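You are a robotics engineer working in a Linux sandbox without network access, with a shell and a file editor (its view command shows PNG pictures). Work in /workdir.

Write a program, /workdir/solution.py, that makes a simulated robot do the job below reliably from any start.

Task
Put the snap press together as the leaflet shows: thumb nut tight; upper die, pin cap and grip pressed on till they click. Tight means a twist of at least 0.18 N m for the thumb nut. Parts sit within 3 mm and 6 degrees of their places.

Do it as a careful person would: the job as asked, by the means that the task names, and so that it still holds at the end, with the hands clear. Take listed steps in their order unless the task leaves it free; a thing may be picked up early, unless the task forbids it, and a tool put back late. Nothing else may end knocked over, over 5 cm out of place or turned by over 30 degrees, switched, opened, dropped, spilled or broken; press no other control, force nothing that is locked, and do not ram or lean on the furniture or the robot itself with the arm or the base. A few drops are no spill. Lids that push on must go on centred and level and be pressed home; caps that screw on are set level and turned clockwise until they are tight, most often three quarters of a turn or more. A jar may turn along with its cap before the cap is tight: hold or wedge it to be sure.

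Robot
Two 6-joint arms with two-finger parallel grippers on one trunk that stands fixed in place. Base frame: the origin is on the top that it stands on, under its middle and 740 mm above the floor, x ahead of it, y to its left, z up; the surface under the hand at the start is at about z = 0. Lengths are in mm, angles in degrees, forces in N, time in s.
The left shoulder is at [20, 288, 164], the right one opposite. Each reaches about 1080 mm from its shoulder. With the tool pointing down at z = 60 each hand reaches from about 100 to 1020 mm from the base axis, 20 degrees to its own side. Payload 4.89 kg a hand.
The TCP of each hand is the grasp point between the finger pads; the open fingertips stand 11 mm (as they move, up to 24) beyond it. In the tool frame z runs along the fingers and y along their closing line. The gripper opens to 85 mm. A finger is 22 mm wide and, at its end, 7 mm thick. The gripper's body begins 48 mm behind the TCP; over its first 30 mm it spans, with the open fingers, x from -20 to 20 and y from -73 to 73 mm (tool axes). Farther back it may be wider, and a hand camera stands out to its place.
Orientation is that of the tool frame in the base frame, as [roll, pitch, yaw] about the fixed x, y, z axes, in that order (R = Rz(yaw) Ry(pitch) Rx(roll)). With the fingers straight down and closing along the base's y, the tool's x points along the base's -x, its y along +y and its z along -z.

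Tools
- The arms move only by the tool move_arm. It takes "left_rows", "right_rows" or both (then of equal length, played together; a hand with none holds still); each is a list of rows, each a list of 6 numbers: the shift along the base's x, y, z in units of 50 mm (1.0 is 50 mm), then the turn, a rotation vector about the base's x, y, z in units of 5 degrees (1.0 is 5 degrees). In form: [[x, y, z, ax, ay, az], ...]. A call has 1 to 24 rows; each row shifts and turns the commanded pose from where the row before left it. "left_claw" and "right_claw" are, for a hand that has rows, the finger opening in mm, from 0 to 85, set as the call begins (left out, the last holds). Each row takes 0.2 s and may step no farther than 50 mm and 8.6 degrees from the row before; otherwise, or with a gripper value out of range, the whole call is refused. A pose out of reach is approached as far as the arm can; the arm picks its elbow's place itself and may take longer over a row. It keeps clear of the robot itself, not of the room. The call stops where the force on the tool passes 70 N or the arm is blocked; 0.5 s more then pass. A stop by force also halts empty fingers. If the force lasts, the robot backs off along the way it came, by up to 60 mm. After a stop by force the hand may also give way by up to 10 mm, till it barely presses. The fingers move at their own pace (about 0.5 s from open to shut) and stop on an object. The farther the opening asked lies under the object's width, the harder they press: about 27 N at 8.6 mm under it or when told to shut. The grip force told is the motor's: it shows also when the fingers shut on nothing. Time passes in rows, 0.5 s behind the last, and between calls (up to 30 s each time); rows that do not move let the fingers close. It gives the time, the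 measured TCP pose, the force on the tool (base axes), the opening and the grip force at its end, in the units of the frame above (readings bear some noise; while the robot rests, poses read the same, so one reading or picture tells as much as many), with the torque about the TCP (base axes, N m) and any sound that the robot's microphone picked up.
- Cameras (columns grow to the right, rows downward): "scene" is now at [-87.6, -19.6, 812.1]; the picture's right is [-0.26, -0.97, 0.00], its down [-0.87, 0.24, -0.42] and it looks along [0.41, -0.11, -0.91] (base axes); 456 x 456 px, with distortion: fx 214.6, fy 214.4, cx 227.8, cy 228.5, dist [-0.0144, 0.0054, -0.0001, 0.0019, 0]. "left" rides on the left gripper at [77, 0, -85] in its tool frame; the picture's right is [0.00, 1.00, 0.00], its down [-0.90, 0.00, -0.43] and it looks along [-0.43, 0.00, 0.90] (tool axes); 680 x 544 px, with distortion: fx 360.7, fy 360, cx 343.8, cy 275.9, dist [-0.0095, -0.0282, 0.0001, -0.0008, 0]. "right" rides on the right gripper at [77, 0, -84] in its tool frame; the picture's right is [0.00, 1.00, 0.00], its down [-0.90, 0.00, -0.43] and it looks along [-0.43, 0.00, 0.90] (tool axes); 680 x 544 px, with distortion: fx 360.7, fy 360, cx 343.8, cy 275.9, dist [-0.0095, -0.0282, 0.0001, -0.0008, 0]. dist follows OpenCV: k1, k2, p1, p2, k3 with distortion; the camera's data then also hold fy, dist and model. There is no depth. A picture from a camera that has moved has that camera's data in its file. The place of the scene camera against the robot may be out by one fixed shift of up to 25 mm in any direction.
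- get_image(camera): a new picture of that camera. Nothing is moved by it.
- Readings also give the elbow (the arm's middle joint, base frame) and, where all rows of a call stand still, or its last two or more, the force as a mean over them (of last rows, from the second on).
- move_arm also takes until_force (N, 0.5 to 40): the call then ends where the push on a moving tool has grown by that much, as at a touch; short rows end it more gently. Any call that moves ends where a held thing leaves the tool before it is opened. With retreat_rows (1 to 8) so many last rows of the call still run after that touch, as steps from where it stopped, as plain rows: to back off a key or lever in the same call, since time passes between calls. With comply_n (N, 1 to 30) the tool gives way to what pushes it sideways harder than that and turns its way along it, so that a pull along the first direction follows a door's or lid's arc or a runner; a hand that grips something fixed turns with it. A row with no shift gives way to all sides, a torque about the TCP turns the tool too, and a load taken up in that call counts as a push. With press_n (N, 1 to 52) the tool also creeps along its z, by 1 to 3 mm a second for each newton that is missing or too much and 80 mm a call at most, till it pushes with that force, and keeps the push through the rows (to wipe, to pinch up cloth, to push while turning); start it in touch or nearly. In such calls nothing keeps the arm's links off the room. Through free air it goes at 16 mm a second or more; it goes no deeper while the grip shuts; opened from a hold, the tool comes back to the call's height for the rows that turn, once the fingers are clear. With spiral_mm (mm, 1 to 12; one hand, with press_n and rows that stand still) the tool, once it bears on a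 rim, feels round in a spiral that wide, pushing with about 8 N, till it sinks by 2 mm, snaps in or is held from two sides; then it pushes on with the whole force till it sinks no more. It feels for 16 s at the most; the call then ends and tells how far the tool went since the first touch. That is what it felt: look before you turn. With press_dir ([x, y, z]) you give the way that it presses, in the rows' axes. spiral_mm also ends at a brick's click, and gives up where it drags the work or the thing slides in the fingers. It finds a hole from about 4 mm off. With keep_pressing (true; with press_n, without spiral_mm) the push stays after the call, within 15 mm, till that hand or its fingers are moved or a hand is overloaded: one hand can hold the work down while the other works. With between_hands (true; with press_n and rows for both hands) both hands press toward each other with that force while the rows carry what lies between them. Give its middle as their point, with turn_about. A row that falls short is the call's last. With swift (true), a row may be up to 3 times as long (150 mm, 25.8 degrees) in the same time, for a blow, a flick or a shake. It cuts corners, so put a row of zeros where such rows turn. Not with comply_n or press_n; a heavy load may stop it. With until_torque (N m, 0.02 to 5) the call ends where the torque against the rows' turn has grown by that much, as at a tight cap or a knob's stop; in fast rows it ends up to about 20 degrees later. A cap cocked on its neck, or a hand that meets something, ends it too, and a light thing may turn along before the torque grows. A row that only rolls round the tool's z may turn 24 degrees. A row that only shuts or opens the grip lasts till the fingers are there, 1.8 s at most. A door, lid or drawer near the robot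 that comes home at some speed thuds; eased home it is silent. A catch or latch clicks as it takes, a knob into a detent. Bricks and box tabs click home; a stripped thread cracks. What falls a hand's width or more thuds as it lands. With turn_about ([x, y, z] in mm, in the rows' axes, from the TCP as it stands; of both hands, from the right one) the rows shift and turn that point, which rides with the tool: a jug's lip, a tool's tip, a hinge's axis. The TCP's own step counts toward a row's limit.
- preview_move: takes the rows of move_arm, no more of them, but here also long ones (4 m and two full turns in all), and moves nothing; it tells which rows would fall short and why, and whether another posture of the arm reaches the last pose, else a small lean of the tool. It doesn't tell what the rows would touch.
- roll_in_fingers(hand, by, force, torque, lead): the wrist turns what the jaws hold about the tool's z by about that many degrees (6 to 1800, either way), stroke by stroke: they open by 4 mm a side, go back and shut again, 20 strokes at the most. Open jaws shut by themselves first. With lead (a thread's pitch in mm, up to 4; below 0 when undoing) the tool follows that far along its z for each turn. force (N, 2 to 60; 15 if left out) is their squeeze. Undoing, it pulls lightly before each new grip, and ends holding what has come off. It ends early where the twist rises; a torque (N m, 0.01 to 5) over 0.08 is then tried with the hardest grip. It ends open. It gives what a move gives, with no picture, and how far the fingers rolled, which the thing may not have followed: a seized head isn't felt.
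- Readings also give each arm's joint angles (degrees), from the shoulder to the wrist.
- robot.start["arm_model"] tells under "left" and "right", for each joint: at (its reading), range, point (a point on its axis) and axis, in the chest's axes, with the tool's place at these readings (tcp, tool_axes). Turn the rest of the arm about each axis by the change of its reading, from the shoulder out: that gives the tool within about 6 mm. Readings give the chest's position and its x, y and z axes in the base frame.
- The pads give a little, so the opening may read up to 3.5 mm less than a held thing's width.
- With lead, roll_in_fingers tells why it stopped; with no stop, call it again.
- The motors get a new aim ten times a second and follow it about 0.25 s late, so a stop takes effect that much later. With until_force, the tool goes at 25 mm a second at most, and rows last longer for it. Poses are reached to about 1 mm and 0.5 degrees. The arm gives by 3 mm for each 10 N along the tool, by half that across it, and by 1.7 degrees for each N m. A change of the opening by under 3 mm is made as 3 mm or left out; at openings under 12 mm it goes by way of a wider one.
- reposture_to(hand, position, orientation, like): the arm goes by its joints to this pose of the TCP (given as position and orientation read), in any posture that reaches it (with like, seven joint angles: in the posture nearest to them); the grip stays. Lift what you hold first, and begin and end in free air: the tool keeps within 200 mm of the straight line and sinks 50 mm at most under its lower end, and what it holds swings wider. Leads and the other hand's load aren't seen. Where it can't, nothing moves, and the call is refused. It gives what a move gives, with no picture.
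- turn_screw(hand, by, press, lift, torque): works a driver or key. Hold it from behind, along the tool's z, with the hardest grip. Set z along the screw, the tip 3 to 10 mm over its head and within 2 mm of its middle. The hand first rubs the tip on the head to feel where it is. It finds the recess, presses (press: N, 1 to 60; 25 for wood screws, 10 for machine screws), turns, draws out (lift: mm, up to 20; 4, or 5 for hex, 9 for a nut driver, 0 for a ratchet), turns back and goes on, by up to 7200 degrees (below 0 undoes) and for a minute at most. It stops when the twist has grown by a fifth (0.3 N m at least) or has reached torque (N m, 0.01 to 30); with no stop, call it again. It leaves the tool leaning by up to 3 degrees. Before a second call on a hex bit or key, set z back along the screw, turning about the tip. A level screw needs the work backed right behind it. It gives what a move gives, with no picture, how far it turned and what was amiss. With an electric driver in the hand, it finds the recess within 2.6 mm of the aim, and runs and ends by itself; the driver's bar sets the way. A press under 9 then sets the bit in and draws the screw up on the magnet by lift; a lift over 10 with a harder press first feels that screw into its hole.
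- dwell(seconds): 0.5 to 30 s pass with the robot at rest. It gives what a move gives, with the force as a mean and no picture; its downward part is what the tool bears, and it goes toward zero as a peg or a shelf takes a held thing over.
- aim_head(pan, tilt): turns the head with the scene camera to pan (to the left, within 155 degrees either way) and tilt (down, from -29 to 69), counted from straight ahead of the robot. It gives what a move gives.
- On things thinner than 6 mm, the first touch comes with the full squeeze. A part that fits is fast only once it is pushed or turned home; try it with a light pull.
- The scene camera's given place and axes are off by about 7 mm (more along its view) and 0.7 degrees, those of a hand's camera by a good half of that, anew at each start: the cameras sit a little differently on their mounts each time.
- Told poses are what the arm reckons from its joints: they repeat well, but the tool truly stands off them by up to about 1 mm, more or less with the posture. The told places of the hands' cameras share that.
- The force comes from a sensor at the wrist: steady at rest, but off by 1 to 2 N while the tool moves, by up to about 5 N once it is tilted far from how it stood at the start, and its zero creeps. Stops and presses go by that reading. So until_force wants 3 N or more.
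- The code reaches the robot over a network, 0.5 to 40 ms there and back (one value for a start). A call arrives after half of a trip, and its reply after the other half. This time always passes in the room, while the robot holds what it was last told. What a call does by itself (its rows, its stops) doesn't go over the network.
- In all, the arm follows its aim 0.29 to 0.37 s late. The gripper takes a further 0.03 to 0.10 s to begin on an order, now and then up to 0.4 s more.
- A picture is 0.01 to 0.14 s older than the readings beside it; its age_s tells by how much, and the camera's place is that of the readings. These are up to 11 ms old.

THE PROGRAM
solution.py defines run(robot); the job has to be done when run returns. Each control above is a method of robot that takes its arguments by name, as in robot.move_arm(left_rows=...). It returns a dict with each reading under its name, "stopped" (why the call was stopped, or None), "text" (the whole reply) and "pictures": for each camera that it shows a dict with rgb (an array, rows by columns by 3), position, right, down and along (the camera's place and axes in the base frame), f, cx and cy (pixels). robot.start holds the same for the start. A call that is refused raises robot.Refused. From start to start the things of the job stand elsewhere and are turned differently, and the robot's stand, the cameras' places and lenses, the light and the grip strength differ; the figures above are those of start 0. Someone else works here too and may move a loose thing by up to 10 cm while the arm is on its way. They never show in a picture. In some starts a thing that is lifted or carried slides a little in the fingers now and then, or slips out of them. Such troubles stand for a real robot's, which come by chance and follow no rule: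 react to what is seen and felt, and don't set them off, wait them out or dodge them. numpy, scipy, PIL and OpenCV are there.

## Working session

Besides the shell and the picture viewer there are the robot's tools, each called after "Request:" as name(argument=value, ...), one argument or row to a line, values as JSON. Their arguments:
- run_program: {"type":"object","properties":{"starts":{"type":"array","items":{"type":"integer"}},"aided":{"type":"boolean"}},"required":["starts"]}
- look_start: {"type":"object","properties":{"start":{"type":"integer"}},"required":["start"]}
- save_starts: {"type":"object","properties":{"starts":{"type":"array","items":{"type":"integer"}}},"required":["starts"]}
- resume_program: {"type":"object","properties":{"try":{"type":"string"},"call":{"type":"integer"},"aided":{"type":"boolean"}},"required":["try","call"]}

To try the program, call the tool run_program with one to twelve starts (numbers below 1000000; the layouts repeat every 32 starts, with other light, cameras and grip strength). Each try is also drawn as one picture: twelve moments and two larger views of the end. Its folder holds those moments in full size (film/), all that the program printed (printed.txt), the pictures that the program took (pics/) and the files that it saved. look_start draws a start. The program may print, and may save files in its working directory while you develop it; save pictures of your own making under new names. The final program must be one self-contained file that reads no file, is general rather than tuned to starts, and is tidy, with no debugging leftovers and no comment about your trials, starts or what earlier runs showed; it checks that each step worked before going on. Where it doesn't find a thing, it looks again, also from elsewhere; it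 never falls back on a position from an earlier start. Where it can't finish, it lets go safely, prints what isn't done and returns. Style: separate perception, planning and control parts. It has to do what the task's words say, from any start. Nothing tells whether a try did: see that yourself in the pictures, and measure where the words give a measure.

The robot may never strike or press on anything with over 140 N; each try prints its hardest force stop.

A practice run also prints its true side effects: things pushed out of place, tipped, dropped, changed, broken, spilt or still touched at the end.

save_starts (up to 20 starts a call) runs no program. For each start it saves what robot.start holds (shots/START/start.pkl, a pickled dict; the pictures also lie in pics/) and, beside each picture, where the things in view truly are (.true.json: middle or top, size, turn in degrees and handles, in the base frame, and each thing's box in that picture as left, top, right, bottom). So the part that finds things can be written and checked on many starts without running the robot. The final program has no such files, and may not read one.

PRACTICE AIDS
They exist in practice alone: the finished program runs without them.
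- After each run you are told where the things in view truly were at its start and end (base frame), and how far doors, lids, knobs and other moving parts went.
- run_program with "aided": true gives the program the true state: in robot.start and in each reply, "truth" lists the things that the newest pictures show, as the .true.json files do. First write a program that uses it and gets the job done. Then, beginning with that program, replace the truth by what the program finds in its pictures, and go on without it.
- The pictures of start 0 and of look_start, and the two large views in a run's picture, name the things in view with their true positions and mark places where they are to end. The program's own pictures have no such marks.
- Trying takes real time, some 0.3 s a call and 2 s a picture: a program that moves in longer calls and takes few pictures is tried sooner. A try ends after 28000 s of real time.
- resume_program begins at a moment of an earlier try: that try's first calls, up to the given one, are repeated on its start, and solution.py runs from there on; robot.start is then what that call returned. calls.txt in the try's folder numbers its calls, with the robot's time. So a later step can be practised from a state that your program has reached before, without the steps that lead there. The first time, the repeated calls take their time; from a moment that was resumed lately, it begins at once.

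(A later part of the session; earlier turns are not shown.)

```bash
cd /workdir && wc -l src/* dev/*.py && ls runs | tail -20 && cat src/a_geometry.py src/b_models.py
```

```text
   367 src/a_geometry.py
   261 src/b_models.py
   501 src/c_perception.py
   417 src/d_planning.py
   134 src/e_control.py
   293 src/f_workshop.py
   390 src/g_job.py
    43 dev/base.py
     7 dev/build.py
    31 dev/collect.py
    48 dev/collect2.py
    11 dev/data.py
    27 dev/dims.py
    11 dev/dm.py
     7 dev/ed.py
   131 dev/fit.py
    89 dev/kin0.py
    83 dev/lib.py
    30 dev/m_boards.py
    15 dev/m_fing.py
    44 dev/m_parts.py
    26 dev/m_press.py
    15 dev/mont.py
    12 dev/ortho.py
    15 dev/tri.py
   167 dev/wrap.py
  3175 total
024_start5
025_start5
026_start5
027_start5
028_start5
029_start5
030_start5
031_start5
032_start5
033_start5
034_start5
035_start5
036_start5
037_start5
038_start0
038_start1
038_start3
038_start4
038_start6
038_start7
"""Puts the snap press together as its leaflet shows.

Lengths are in mm, angles in degrees, forces in N.  A pose is a 4 x 4 matrix.
The file has five parts: geometry and models, perception, planning, control,
and the job itself.
"""
import collections
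import copy
import functools
import itertools
import math
from dataclasses import dataclass, field, replace

import cv2
import numpy as np
from scipy.spatial.transform import Rotation


class Trouble(Exception):
    """A step went wrong in a way that another attempt may put right."""


# =============================================================================
# Geometry and models
# =============================================================================

SAME = np.eye(4)
UP = np.array([0.0, 0.0, 1.0])


def shift(x, y, z):
    pose = np.eye(4)
    pose[:3, 3] = x, y, z
    return pose


def turn(x, y, z):
    """The pose that turns by this rotation vector."""
    pose = np.eye(4)
    pose[:3, :3] = cv2.Rodrigues(np.radians(np.array([x, y, z], float)))[0]
    return pose


def inverse(pose):
    back = np.eye(4)
    back[:3, :3] = pose[:3, :3].T
    back[:3, 3] = -pose[:3, 3] @ pose[:3, :3]
    return back


def carry(pose, points):
    return np.asarray(points, float) @ pose[:3, :3].T + pose[:3, 3]


def placed(pose, balls):
    return np.hstack([carry(pose, balls[:, :3]), balls[:, 3:]])


def cross(a, b):
    return np.array([a[1] * b[2] - a[2] * b[1], a[2] * b[0] - a[0] * b[2], a[0] * b[1] - a[1] * b[0]])


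def unit(vector):
    vector = np.asarray(vector, float)
    return vector / (np.linalg.norm(vector, axis=-1, keepdims=True) + 1e-12)


def rotation_vector(pose):
    return Rotation.from_matrix(pose[:3, :3]).as_rotvec(degrees=True)


def angle_between(a, b):
    return math.degrees(math.acos(np.clip(unit(a) @ unit(b), -1, 1)))


def pointing(axis):
    """The least turn that takes z to this direction."""
    hinge = cross(UP, unit(axis))
    hinge = unit(hinge) if np.linalg.norm(hinge) > 1e-9 else np.array([1.0, 0, 0])
    return turn(*hinge * angle_between(UP, axis))


def leaning(heading, tilt, roll=0):
    """A tool orientation: z points down, tilted towards the heading.

    With no roll the camera is on the upper side of the hand.
    """
    return turn(0, 0, heading) @ turn(0, -tilt, 0) @ turn(180, 0, 0) @ turn(0, 0, roll)


def between(a, b, share):
    """The pose at this share of the straight way from a to b."""
    pose = turn(*share * rotation_vector(b @ inverse(a))) @ a
    pose[:3, 3] = a[:3, 3] + share * (b[:3, 3] - a[:3, 3])
    return pose


def spread(low, high, step):
    """Evenly spaced values from low to high, no more than a step apart."""
    return np.linspace(low, high, max(1, math.ceil(abs(high - low) / step - 1e-9)) + 1)


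class Solids:
    """A set of boxes and cylinders that answers distance and sight queries.

    A row holds a frame (9 + 3 numbers), half sizes (3), whether it is round,
    and a margin that is added to distances from it.
    """

    def __init__(self, rows=()):
        self.rows = np.array(rows, float).reshape(-1, 17)
        self.axes = self.rows[:, :9].reshape(-1, 3, 3)
        self.centres = self.rows[:, 9:12]
        self.halves = self.rows[:, 12:15]
        self.round = self.rows[:, 15] > 0
        self.margins = self.rows[:, 16]

    @classmethod
    def one(cls, frame, halves, is_round):
        return cls([[*frame[:3, :3].ravel(), *frame[:3, 3], *halves, is_round, 0]])

    @classmethod
    def union(cls, sets):
        return cls(np.vstack([np.zeros((0, 17))] + [s.rows for s in sets]))

    def __add__(self, other):
        return Solids.union([self, other])

    def moved(self, pose, margin=0.0):
        rows = self.rows.copy()
        rows[:, :9] = (pose[:3, :3] @ self.axes).reshape(-1, 9)
        rows[:, 9:12] = carry(pose, self.centres)
        rows[:, 16] += margin
        return Solids(rows)

    def grown(self, by):
        rows = self.rows.copy()
        rows[:, 12:15] += by
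        return Solids(rows)

    def near(self, point, reach):
        return Solids(self.rows[self.distances(np.array([point]))[:, 0] < reach])

    def above(self, height):
        return Solids(self.rows[self.centres[:, 2] + (np.abs(self.axes[:, 2]) * self.halves).sum(1) > height])

    def in_line(self, point, eye, reach):
        """The solids that may stand between the eye and what lies within reach of a point."""
        way = point - eye
        shares = np.clip((self.centres - eye) @ way / (way @ way), 0, 1)
        aside = np.linalg.norm(self.centres - eye - shares[:, None] * way, axis=1)
        return Solids(self.rows[aside < reach + np.linalg.norm(self.halves, axis=1)])

    def local(self, points):
        """The x, y and z of every point in every solid's frame."""
        axes = self.axes.transpose(2, 0, 1)
        return axes @ points.T - (axes * self.centres).sum(2, keepdims=True)

    def distances(self, points):
        """Signed distance of every point from every solid."""
        x, y, z = np.abs(self.local(points))
        x[self.round], y[self.round] = np.sqrt(x[self.round] ** 2 + y[self.round] ** 2), -1e6
        x, y, z = (values - half[:, None] for values, half in zip((x, y, z), self.halves.T))
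        outside = np.sqrt(np.maximum(x, 0) ** 2 + np.maximum(y, 0) ** 2 + np.maximum(z, 0) ** 2)
        return outside + np.minimum(np.maximum(np.maximum(x, y), z), 0) + self.margins[:, None]

    def clearance(self, balls, cap=60.0):
        """Least gap to these balls (x, y, z, radius), told up to a cap."""
        middle = balls[:, :3].mean(0)
        reach = (np.linalg.norm(balls[:, :3] - middle, axis=1) + balls[:, 3]).max()
        close = self.near(middle, reach + cap)
        return (close.distances(balls[:, :3]) - balls[:, 3]).min(initial=cap)

    def hide(self, points, eye):
        """Which points lie behind a solid as seen from the eye."""
        start = self.local(points)
        ray = self.local(np.array([eye])) - start
        ray[np.abs(ray) < 1e-9] = 1e-9
        halves = self.halves.T[..., None] - 0.15
        first, second = (-halves - start) / ray, (halves - start) / ray
        enter, leave = np.minimum(first, second), np.maximum(first, second)
        flat, slope = start[:2, self.round], ray[:2, self.round]
        a, b = (slope ** 2).sum(0), (slope * flat).sum(0)
        root = np.sqrt(np.maximum(b * b - a * ((flat ** 2).sum(0) - halves[0, self.round] ** 2), 0))
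        enter[0, self.round], leave[0, self.round] = (-b - root) / a, (-b + root) / a
        enter, leave = enter.max(0), leave.min(0)
        return ((leave > np.maximum(enter, 0)) & (enter < 1)).any(0)


class Shape:
    """A piece of a model: its solid, its edges and balls that cover its skin."""

    solid = Solids()
    edges = np.zeros((0, 6))
    balls = np.zeros((0, 4))

    def contour(self, eye):
        """Points and tangents of the edges that depend on the viewpoint."""
        return np.zeros((0, 6))


def line_edges(a, b, step):
    a, b = np.asarray(a, float), np.asarray(b, float)
    count = max(2, round(np.linalg.norm(b - a) / step))
    shares = (np.arange(count)[:, None] + 0.5) / count
    return np.hstack([a + (b - a) * shares, np.tile(unit(b - a), (count, 1))])


def circle_edges(centre, axis, radius, step):
    across, along = pointing(axis)[:3, :2].T
    angles = np.linspace(0, 2 * np.pi, max(10, round(2 * np.pi * radius / step)), endpoint=False)[:, None]
    return np.hstack([np.asarray(centre) + radius * (across * np.cos(angles) + along * np.sin(angles)),
                      along * np.cos(angles) - across * np.sin(angles)])


class Line(Shape):
    def __init__(self, a, b, step=3):
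        self.edges = line_edges(a, b, step)


class Ring(Shape):
    def __init__(self, centre, radius, axis=UP, step=2.5):
        self.edges = circle_edges(centre, axis, radius, step)


class Box(Shape):
    """A box; step is the spacing of its edge samples (None: no edges to be seen).

    joined names the faces, such as '-z', along which it merges with a neighbour.
    """

    def __init__(self, xs, ys, zs, step=None, joined=(), frame=SAME, grid=8):
        self.spans = np.sort(np.array([xs, ys, zs], float))
        self.frame, self.grid = frame, grid
        self.solid = Solids.one(frame @ shift(*self.spans.mean(1)), np.ptp(self.spans, axis=1) / 2, False)
        lines = []
        for along, sides in itertools.product(range(3), itertools.product((0, 1), repeat=2)):
            across = [axis for axis in range(3) if axis != along]
            if step and not any("-+"[side] + "xyz"[axis] in joined for axis, side in zip(across, sides)):
                ends = np.empty((2, 3))
                ends[:, along] = self.spans[along]
                ends[:, across] = self.spans[across, sides]
                lines.append(line_edges(*carry(frame, ends), step))
        self.edges = np.vstack([Shape.edges] + lines)

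    def balls(self):
        points = np.array(list(itertools.product(*(spread(*span, self.grid) for span in self.spans))))
        on_skin = (np.isclose(points, self.spans[:, 0]) | np.isclose(points, self.spans[:, 1])).any(1)
        return np.pad(carry(self.frame, points[on_skin]), ((0, 0), (0, 1)))

    @property
    def corners(self):
        return carry(self.frame, list(itertools.product(*self.spans)))


class Rod(Shape):
    """A cylinder, or a cone if two radii are given; rims tells which ends show an edge."""

    def __init__(self, a, b, radius, step=None, rims="ab"):
        self.a, self.b = np.asarray(a, float), np.asarray(b, float)
        self.radii = np.broadcast_to(np.asarray(radius, float), 2)
        self.step, self.axis, self.length = step, unit(self.b - self.a), np.linalg.norm(self.b - self.a)
        self.solid = Solids.one(shift(*(self.a + self.b) / 2) @ pointing(self.axis),
                                (self.radii.min(), self.radii.min(), self.length / 2), True)
        if step:
            self.edges = np.vstack([Shape.edges] + [
                circle_edges(end, self.axis, r, step)
                for key, end, r in zip("ab", (self.a, self.b), self.radii) if key in rims])

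    def hoops(self, shares, step):
        return np.vstack([circle_edges(self.a + share * (self.b - self.a), self.axis,
                                       np.interp(share, (0, 1), self.radii), step)[:, :3] for share in shares])

    def balls(self):
        return np.pad(self.hoops(spread(0, 1, 12 / self.length), 8), ((0, 0), (0, 1)))

    def corners(self):
        return self.hoops((0, 1), 4)

    def contour(self, eye):
        height = (eye - self.a) @ self.axis
        outward = eye - self.a - height * self.axis
        radius = self.radii[0] + (self.radii[1] - self.radii[0]) * height / self.length
        cosine = radius / (np.linalg.norm(outward) + 1e-9)
        if not self.step or abs(cosine) >= 1:
            return super().contour(eye)
        outward = unit(outward)
        sideways = cross(self.axis, outward) * math.sqrt(1 - cosine ** 2)
        return np.vstack([line_edges(self.a + side * self.radii[0], self.b + side * self.radii[1], self.step)
                          for side in (outward * cosine + sideways, outward * cosine - sideways)])


def rod_balls(a, b, radius):
    shares = spread(0, 1, radius / np.linalg.norm(b - a))[:, None]
    return np.hstack([a + (b - a) * shares, np.full_like(shares, radius)])


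class Link(Rod):
    """A rod with round ends, as the links of the robot have."""

    def balls(self):
        return rod_balls(self.a, self.b, self.radii[0])


class Model:
    """The shape of one rigid thing in its own frame.

    The shapes are of the colour named, the trim is of any other, and mirrors
    may or may not show it.  twins are the turns about its centre after which
    its silhouette is much the same.
    """

    def __init__(self, *shapes, colour="grey", trim=(), mirrors=(), twins=()):
        self.coloured, self.shapes, self.colour = (*mirrors, *shapes), (*mirrors, *shapes, *trim), colour
        self.mirrors = [shape.corners for shape in mirrors]
        self.twins = [SAME] + [turn(*vector) for vector in twins]
        self.solids = Solids.union([shape.solid for shape in self.shapes])
        self.edges = np.vstack([shape.edges for shape in self.shapes])

    def balls(self):
        return np.vstack([shape.balls for shape in self.shapes])

    def hulls(self):
        return [shape.corners for shape in self.coloured if len(shape.solid.rows)]

    def centre(self):
        corners = np.vstack(self.hulls[len(self.mirrors):] or [self.edges[:, :3]])
        return (corners.min(0) + corners.max(0)) / 2

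    def girth(self):
        """The middle one of its three extents."""
        return np.median(np.ptp(np.vstack(self.hulls), axis=0))

    def length_axis(self):
        return np.eye(3)[np.ptp(np.vstack(self.hulls), axis=0).argmax()]

    def is_round(self):
        return not any(isinstance(shape, Box) for shape in self.shapes)

    def radius(self):
        return np.linalg.norm(np.vstack([self.edges[:, :3], *self.hulls]) - self.centre, axis=1).max()

    def outline(self, eye):
        """Points and tangents of the edges that the thing itself does not hide."""
        edges = np.vstack([self.edges] + [shape.contour(eye) for shape in self.shapes])
        return edges[~self.solids.hide(edges[:, :3], eye)]


def upright(x, y, zs, radius, step=None, rims="ab"):
    return Rod((x, y, zs[0]), (x, y, zs[1]), radius, step, rims)


def section(zs, radius, rims="ab", step=2.0):
    """A stretch of a turned part, whose axis is z."""
    return upright(0, 0, zs, radius, step, rims)


# --- The press.  Its frame lies under the middle of its board: the threaded stud
# --- stands at -x, and the head reaches out to -y.

DIE_Y, POST_Y, STUD_X, DOWEL_X = -35.0, 5.0, -70.0, 60.0
PLATE_TOP, ANVIL_TOP, HEAD_TOP = 29.3, 43.0, 130.0
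PIVOT = (0.0, 30.0, 180.6)
FORK_HALF = 15.4
BOARD_TOP = 8.0

PRESS = Model(
    Box((-35, 35), (-64, 86), (17.5, PLATE_TOP)),
    upright(0, DIE_Y, (100, HEAD_TOP), 18.95, 3), Ring((0, DIE_Y, HEAD_TOP), 11.8),
    Box((-13.6, 13.6), (-21, 13), (100, HEAD_TOP), 4, joined=("-y", "+y")),
    Box((-15, 15), (13, 50), (100, HEAD_TOP)),
    Box((-15, 15), (30, 68), (PLATE_TOP, HEAD_TOP)),
    Box((-15, 15), (68, 80), (PLATE_TOP, 95)),
    Box((-7.8, 7.8), (16, 42), (HEAD_TOP, 170)),
    *(Box((side * 7.8, side * FORK_HALF), (13.2, 46.8), (HEAD_TOP, 195.8), 3, joined=("-z",)) for side in (-1, 1)),
    *(Ring((side * FORK_HALF, *PIVOT[1:]), 4.55, (1, 0, 0)) for side in (-1, 1)),
    colour="green", twins=[(0, 0, 180)],
    trim=(upright(0, DIE_Y, (PLATE_TOP, ANVIL_TOP), 14.2, 3), Ring((0, DIE_Y, ANVIL_TOP), 5.4),
          *(upright(x, POST_Y, (17.5, PLATE_TOP), 11.3, 3) for x in (STUD_X, DOWEL_X)),
          upright(STUD_X, POST_Y, (PLATE_TOP, 48), 3), upright(DOWEL_X, POST_Y, (PLATE_TOP, 45), 3)))

PRESS_BOARD = Model(Box((-95, 95), (-110, 110), (0, 17.5)), colour="brown")

SMALL_BOARD = Model(
    Box((-95, 95), (-85, 85), (0, 7.8), 8),
    Box((40, 80), (-75, 75), (7.8, 29.7), 8),
    *(upright(0, y, (7.8, 17.5), 6.7, 4) for y in (-45, 45)),
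    colour="brown", twins=[(0, 0, 90), (0, 0, 180), (0, 0, 270)])

LEVER_BOARD = Model(
    Box((-109.7, 109.7), (-109.7, 109.7), (0, 7.8), 8),
    Box((-95, -65), (55, 85), (7.8, 29.7), 6),
    upright(-80, -70, (7.8, 29.5), 4.3, 4),
    *(Box((-25, 25), (y - 3.9, y + 3.9), (7.8, 17.7), 6) for y in (-45, 45)),
    *(Box((50, 100), (y - 4.8, y + 4.8), (7.8, 17.7), 6) for y in (-5, 85)),
    *(Box((x - 3, x + 3), (y - 4.8, y + 4.8), (17.7, 24)) for x in (64.5, 85.5) for y in (-5, 85)),
    colour="brown", twins=[(0, 0, 90), (0, 0, 180), (0, 0, 270)])

LEAFLET = Model(
    Box((0, 4), (-210, 210), (0, 297), 12, frame=shift(-96.5, 0, 0) @ turn(0, 27, 0)), colour="paper",
    trim=(Box((38, 96.5), (-210, 210), (0, 265)), Box((-25, 38), (-210, 210), (0, 135))))

# --- The parts.  Each goes to its seat along its own -z.  A turned part has its
# --- origin in the middle of the end that goes first.

HALF_TURNS = (0, 0, 180), (0, 180, 0), (180, 0, 0)
TANG = shift(0, -105, 0) @ turn(65, 0, 0)

MODELS = {
    "edge guide": Model(
        Box((-87, 76.8), (-14.85, 14.85), (0, 4.85), 4),
        *(Ring((x, 0, z), 3.8) for x in (STUD_X, DOWEL_X) for z in (0, 4.85)), twins=HALF_TURNS,
        mirrors=(Box((-39.7, 39.7), (-14.85, -11.3), (4.85, 20.75), 4, joined=("-z",)),)),
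    "thumb nut": Model(section((0, 4), 7.85, "a"), section((4, 15), 14.1), Ring((0, 0, 15), 3.1),
                       Ring((0, 0, 0), 3.1), twins=[(180, 0, 0)]),
    "lower die": Model(section((0, 11), 3.8, ""), section((11, 22), 9.5, "a"), section((22, 22.9), (9.5, 8.7), "b"),
                       colour="brass"),
    "guide bushing": Model(section((0, 2), (8.35, 10), "a"), section((2, 28), 10, "b"), section((28, 37), 15.35),
                           Ring((0, 0, 37), 12.6), Ring((0, 0, 0), 7.4), colour="brass"),
    "return spring": Model(section((0.8, 25.4), 10.2), colour="wire"),
    "ram": Model(section((0, 6), 3, ""), section((6, 79.8), 6.9, "a", 3), section((79.8, 88.4), 12.35),
                 upright(0, 0, (88.4, 90), 8)),
    "upper die": Model(section((0, 14), 6.95), section((14, 16), (6.95, 5.4), "b"), Ring((0, 0, 0), 4.2),
                       colour="brass", twins=[(180, 0, 0)]),
    "press lever": Model(
        Box((-6.9, 6.9), (-105, 15), (-9.8, 9.8), 4),
        *(Ring((side * 6.9, 0, 0), 4.55, (1, 0, 0)) for side in (-1, 1)),
        colour="green", twins=HALF_TURNS,
        trim=(Rod(*carry(TANG, [(0, 0, 0), (0, 0, 9)]), 6.9, 3, "b"),
              Rod(*carry(TANG, [(0, 0, 9), (0, 0, 57)]), 5, 3, ""))),
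    "pivot pin": Model(section((0, 2.5), (1.5, 2.6), ""), section((2.5, 8.2), 2.6, ""), section((8.2, 40), 3.9, "a"),
                       section((40, 51), 9.45, "a"), section((51, 51.9), (9.45, 8.6), "b")),
    "pin cap": Model(section((0, 12.5), 10), section((12.5, 14), (10, 8.5), "b"), Ring((0, 0, 0), 4.2),
                     colour="red", twins=[(180, 0, 0)]),
    "lever grip": Model(section((0, 4), (11.4, 10.35), "a"), section((4, 35), (10.35, 11.35), "", 3),
                        section((35, 66), (11.35, 12.35), "", 3), section((66, 72), (12.35, 9), "b"),
                        Ring((0, 0, 0), 6.2), twins=[(180, 0, 0)]),
}


@dataclass(frozen=True, eq=False)
class Handle:
    """Where the fingers can hold a part.

    That is on a stretch (span) of the frame's z axis, closing along its y on
    that width.  slant is the best angle between the fingers and the frame's -z,
    and flaw tells how much worse the handle serves than the part's best one.
    skews are the turns about z with which it may be taken, for the pads to undo.
    """
    span: tuple
    width: float
    slant: float
    frame: np.ndarray = field(default_factory=lambda: SAME)
    flaw: float = 0.0
    skews: tuple = (0,)


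class Part:
    """A part of the kit: seat is its pose on its host, and lead how far before that it is still clear of it."""

    def __init__(self, host, seat, lead, *handles):
        self.host, self.seat, self.lead, self.handles = host, seat, lead, handles


PARTS = {
    "edge guide": Part("press", shift(0, POST_Y, 30), 24,
                       Handle((42, 82), 29.7, 70, shift(0, 0, 3) @ turn(0, -90, 0)),
                       Handle((42, 74), 29.7, 70, shift(0, 0, 3) @ turn(0, 90, 0)),
                       *(Handle((-5, 38), 4, 70, shift(0, -13.1, 17) @ turn(0, end, 0), 0.2, (0, -15, 15, -30, 30))
                         for end in (-90, 90))),
    "thumb nut": Part("press", shift(STUD_X, POST_Y, 35), 13, Handle((4, 15), 28, 20)),
    "lower die": Part("press", shift(0, DIE_Y, ANVIL_TOP - 11), 16, Handle((11, 22), 19, 50)),
    "guide bushing": Part("press", shift(0, DIE_Y, HEAD_TOP - 28), 33,
                          Handle((28, 37), 30.5, 0), Handle((3, 26), 20, 90, flaw=0.3)),
    "return spring": Part("guide bushing", shift(0, 0, 32), 10, Handle((10, 25.4), 20.5, 0)),
    "ram": Part("guide bushing", shift(0, 0, -22), 85, Handle((80, 88), 25, 0), Handle((35, 75), 13.8, 90, flaw=0.3)),
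    "upper die": Part("ram", shift(0, 0, 6) @ turn(180, 0, 0), 8.5, Handle((0, 14), 14, 130)),
    "press lever": Part("press", shift(*PIVOT), 31, Handle((35, 100), 13.8, 90, turn(90, 0, 0) @ turn(0, 0, 90)),
                        Handle((35, 103), 19.6, 90, turn(90, 0, 0), 0.3)),
    "pivot pin": Part("press", shift(*PIVOT) @ turn(0, -90, 0) @ shift(0, 0, FORK_HALF - 40), 45,
                      Handle((40, 51.5), 19, 40)),
    "pin cap": Part("pivot pin", shift(0, 0, 8.2) @ turn(180, 0, 0), 13, Handle((2, 12.5), 20, 40)),
    "lever grip": Part("press lever", TANG @ shift(0, 0, 9), 54, Handle((25, 64), 23, 60)),
}

# For each push fit, the thing and the point on it that the other hand holds against the push.
BACKS = {
    "upper die": ("ram", (0, 0, 90)),
    "pin cap": ("pivot pin", (0, 0, 52)),
    "lever grip": ("press", (0, 47, 186)),
}

THREAD_LENGTH = 5.5
KNURL = PARTS["thumb nut"].handles[0]

# Where the boards keep the parts that they have a place for.
HOMES = {
    "lower die": ("small board", shift(60, -45, 19)),
    "ram": ("small board", shift(60, 45, 8)),
    "upper die": ("small board", shift(-60, -45, 24) @ turn(180, 0, 0)),
    "pivot pin": ("lever board", shift(-80, 70, 8.5)),
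    "press lever": ("lever board", shift(75, 85, 28)),
}

# --- The robot.  The left arm is the mirror image of the right one.

SIDES = {"left": 1, "right": -1}
MIRROR = np.diag([1.0, -1, 1, 1])
SHOULDER = np.array([60.0, -420, 164])
UPPER_ARM, FOREARM, WRIST_OFFSET, WRIST_LINK, TOOL_LENGTH = 425.0, 392.0, 134.0, 100.0, 242.0
JOINT_RANGE = np.array([[-160, 160], [-90, 108], [6, 160], [-62, 268], [14, 166], [-170, 170]], float)
CAMERA_PLACE = np.array([77.0, 0, -85])
FULL_OPENING = 85.0

ROOM = Model(
    Box((-400, 1000), (-1000, 1000), (-100, 0)),
    Box((735, 1000), (-1000, 1000), (0, 1000)),
    Box((200, 1000), (-1000, 1000), (730, 1000)),
    upright(0, 0, (0, 150), 62), Rod((0, 0, 100), (-60, 0, 900), 35),
    *(upright(SHOULDER[0], side * SHOULDER[1], (0, 235), 75) for side in (-1, 1)))

# What stands at the two ends of the bench, in whose middle the press is.
BENCH_ENDS = Model(Box((-500, 700), (-1200, -650), (0, 1000)), Box((-130, 700), (655, 1200), (0, 1000)))


def fingertip(opening):
    """How far the fingertips stand beyond the TCP: they swing forward as they shut."""
    return math.sqrt(57.5 ** 2 - (opening / 2 - 5.7) ** 2) - 33.5


@functools.lru_cache(maxsize=None)
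def hand_model(opening, with_camera=True):
    """The gripper in the tool frame, at an opening in whole mm."""
    tip, half = fingertip(opening), opening / 2
    swing = math.radians(46 * (1 - opening / FULL_OPENING) - 7)
    shapes = [Link((0, 0, -150), (0, 0, -128), 39), Rod((0, 0, -115), (0, 0, -102), 39),
              Box((-20, 20), (-38, 38), (-103, -62), grid=20),
              Box((-58, -32), (-20, 20), (-120, -82), grid=13)]
    if with_camera:
        shapes += [Box((-14, 14), (-16, 16), (-28, 0), frame=shift(74, 0, -87) @ turn(0, -25.5, 0), grid=14),
                   Link((38, 0, -122), (66, 0, -108), 10)]
    for side in (-1, 1):
        knuckle = (side * (30.6 + 31.7 * math.cos(swing)), -83.5 + 31.7 * math.sin(swing))
        heel = (side * (half + 25.5), tip - 51)
        shapes += [Box((-11, 11), (side * half, side * (half + 7.5)), (tip - 37.5, tip), grid=7.5),
                   Box((-9, 9), (side * (half + 7.5), side * (half + 13.5)), (tip - 40, tip - 4), grid=9)]
        for x in (-1, 1):
            shapes += [Link((x * 7, *knuckle), (x * 7, *heel), 8),
                       Link((x * 12.5, side * 13.2, -77.5), (x * 8, side * (half + 7.6), tip - 44.5), 7.5)]
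    return Model(*shapes)


def pad_model(opening):
    """The sharp edges of the finger pads that the hand's own camera sees."""
    tip, lines = fingertip(opening) - 0.8, []
    for side in (-1, 1):
        face, seam, back = (side * (opening / 2 + depth) for depth in (0, 1.25, 6.5))
        lines += [Line((11, seam, tip - 36), (11, seam, tip - 5), 2),
                  Line((11, back, tip - 36), (11, back, tip - 5), 2),
                  Line((11, seam, tip - 37.5), (11, back, tip - 37.5), 1),
                  Line((-11, face, tip - 36), (-11, face, tip - 5), 2),
                  Line((-7, face, tip), (7, face, tip), 2),
                  Line((10, seam, tip - 1.2), (10, back, tip - 1.2), 1)]
    return Model(*lines)


def arm_chain(side, joints):
    """The tool pose at these joint angles, and the links as (end, end, radius)."""
    pan, lift, elbow, pitch, yaw, roll = np.radians(joints)
    ahead = np.array([math.cos(pan), math.sin(pan), 0])
    across = np.array([-ahead[1], ahead[0], 0])

    def along(angle):
        return ahead * math.sin(angle) + UP * math.cos(angle)

    bend = SHOULDER + UPPER_ARM * along(lift)
    wrist = bend + FOREARM * along(lift + elbow)
    link = along(lift + elbow - pitch + math.pi / 2)
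    centre = wrist + WRIST_OFFSET * across + WRIST_LINK * link
    z = along(lift + elbow - pitch + math.pi) * math.sin(yaw) + across * math.cos(yaw)
    x = -link * math.cos(roll) - cross(z, link) * math.sin(roll)
    pose = np.eye(4)
    pose[:3] = np.column_stack([x, cross(z, x), z, centre + TOOL_LENGTH * z])
    links = [(SHOULDER + 138 * across, bend + 138 * across, 62), (bend + 138 * across, bend, 62),
             (bend + 7 * across, wrist + 7 * across, 48), (wrist - 10 * across, wrist + 134 * across, 50),
             (centre - 120 * link, centre + 10 * link, 50), (centre - 20 * z, centre + 80 * z, 48)]
    if side == "left":
        flip = MIRROR[:3, :3]
        return MIRROR @ pose @ MIRROR, [(flip @ a, flip @ b, radius) for a, b, radius in links]
    return pose, links


def arm_joints(side, pose, slack=0.0):
    """The elbow-up joint angles that reach a tool pose, or None."""
    if side == "left":
        pose = MIRROR @ pose @ MIRROR
    x, z = pose[:3, 0], pose[:3, 2]
    centre = pose[:3, 3] - TOOL_LENGTH * z - SHOULDER
    reach = math.hypot(centre[0], centre[1])
    if reach < WRIST_OFFSET + 30 - slack:
        return None
    pan = math.atan2(centre[1], centre[0]) - math.asin(WRIST_OFFSET / reach)
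    ahead = np.array([math.cos(pan), math.sin(pan), 0])
    across = np.array([-ahead[1], ahead[0], 0])
    slope = math.atan2(z @ ahead, z[2]) % (2 * math.pi) - math.pi / 2
    link = ahead * math.sin(slope) + UP * math.cos(slope)
    wrist = centre - WRIST_OFFSET * across - WRIST_LINK * link
    cosine = (wrist @ wrist - UPPER_ARM ** 2 - FOREARM ** 2) / (2 * UPPER_ARM * FOREARM)
    if abs(cosine) > 1:
        return None
    elbow = math.acos(cosine)
    lift = math.atan2(wrist @ ahead, wrist[2]) - math.atan2(FOREARM * math.sin(elbow), UPPER_ARM + FOREARM * cosine)
    joints = np.degrees([pan, lift, elbow, lift + elbow + math.pi / 2 - slope,
                         math.acos(np.clip(z @ across, -1, 1)), math.atan2(-x @ cross(z, link), -x @ link)])
    within = np.all(joints >= JOINT_RANGE[:, 0] - slack) and np.all(joints <= JOINT_RANGE[:, 1] + slack)
    return joints if within else None
```

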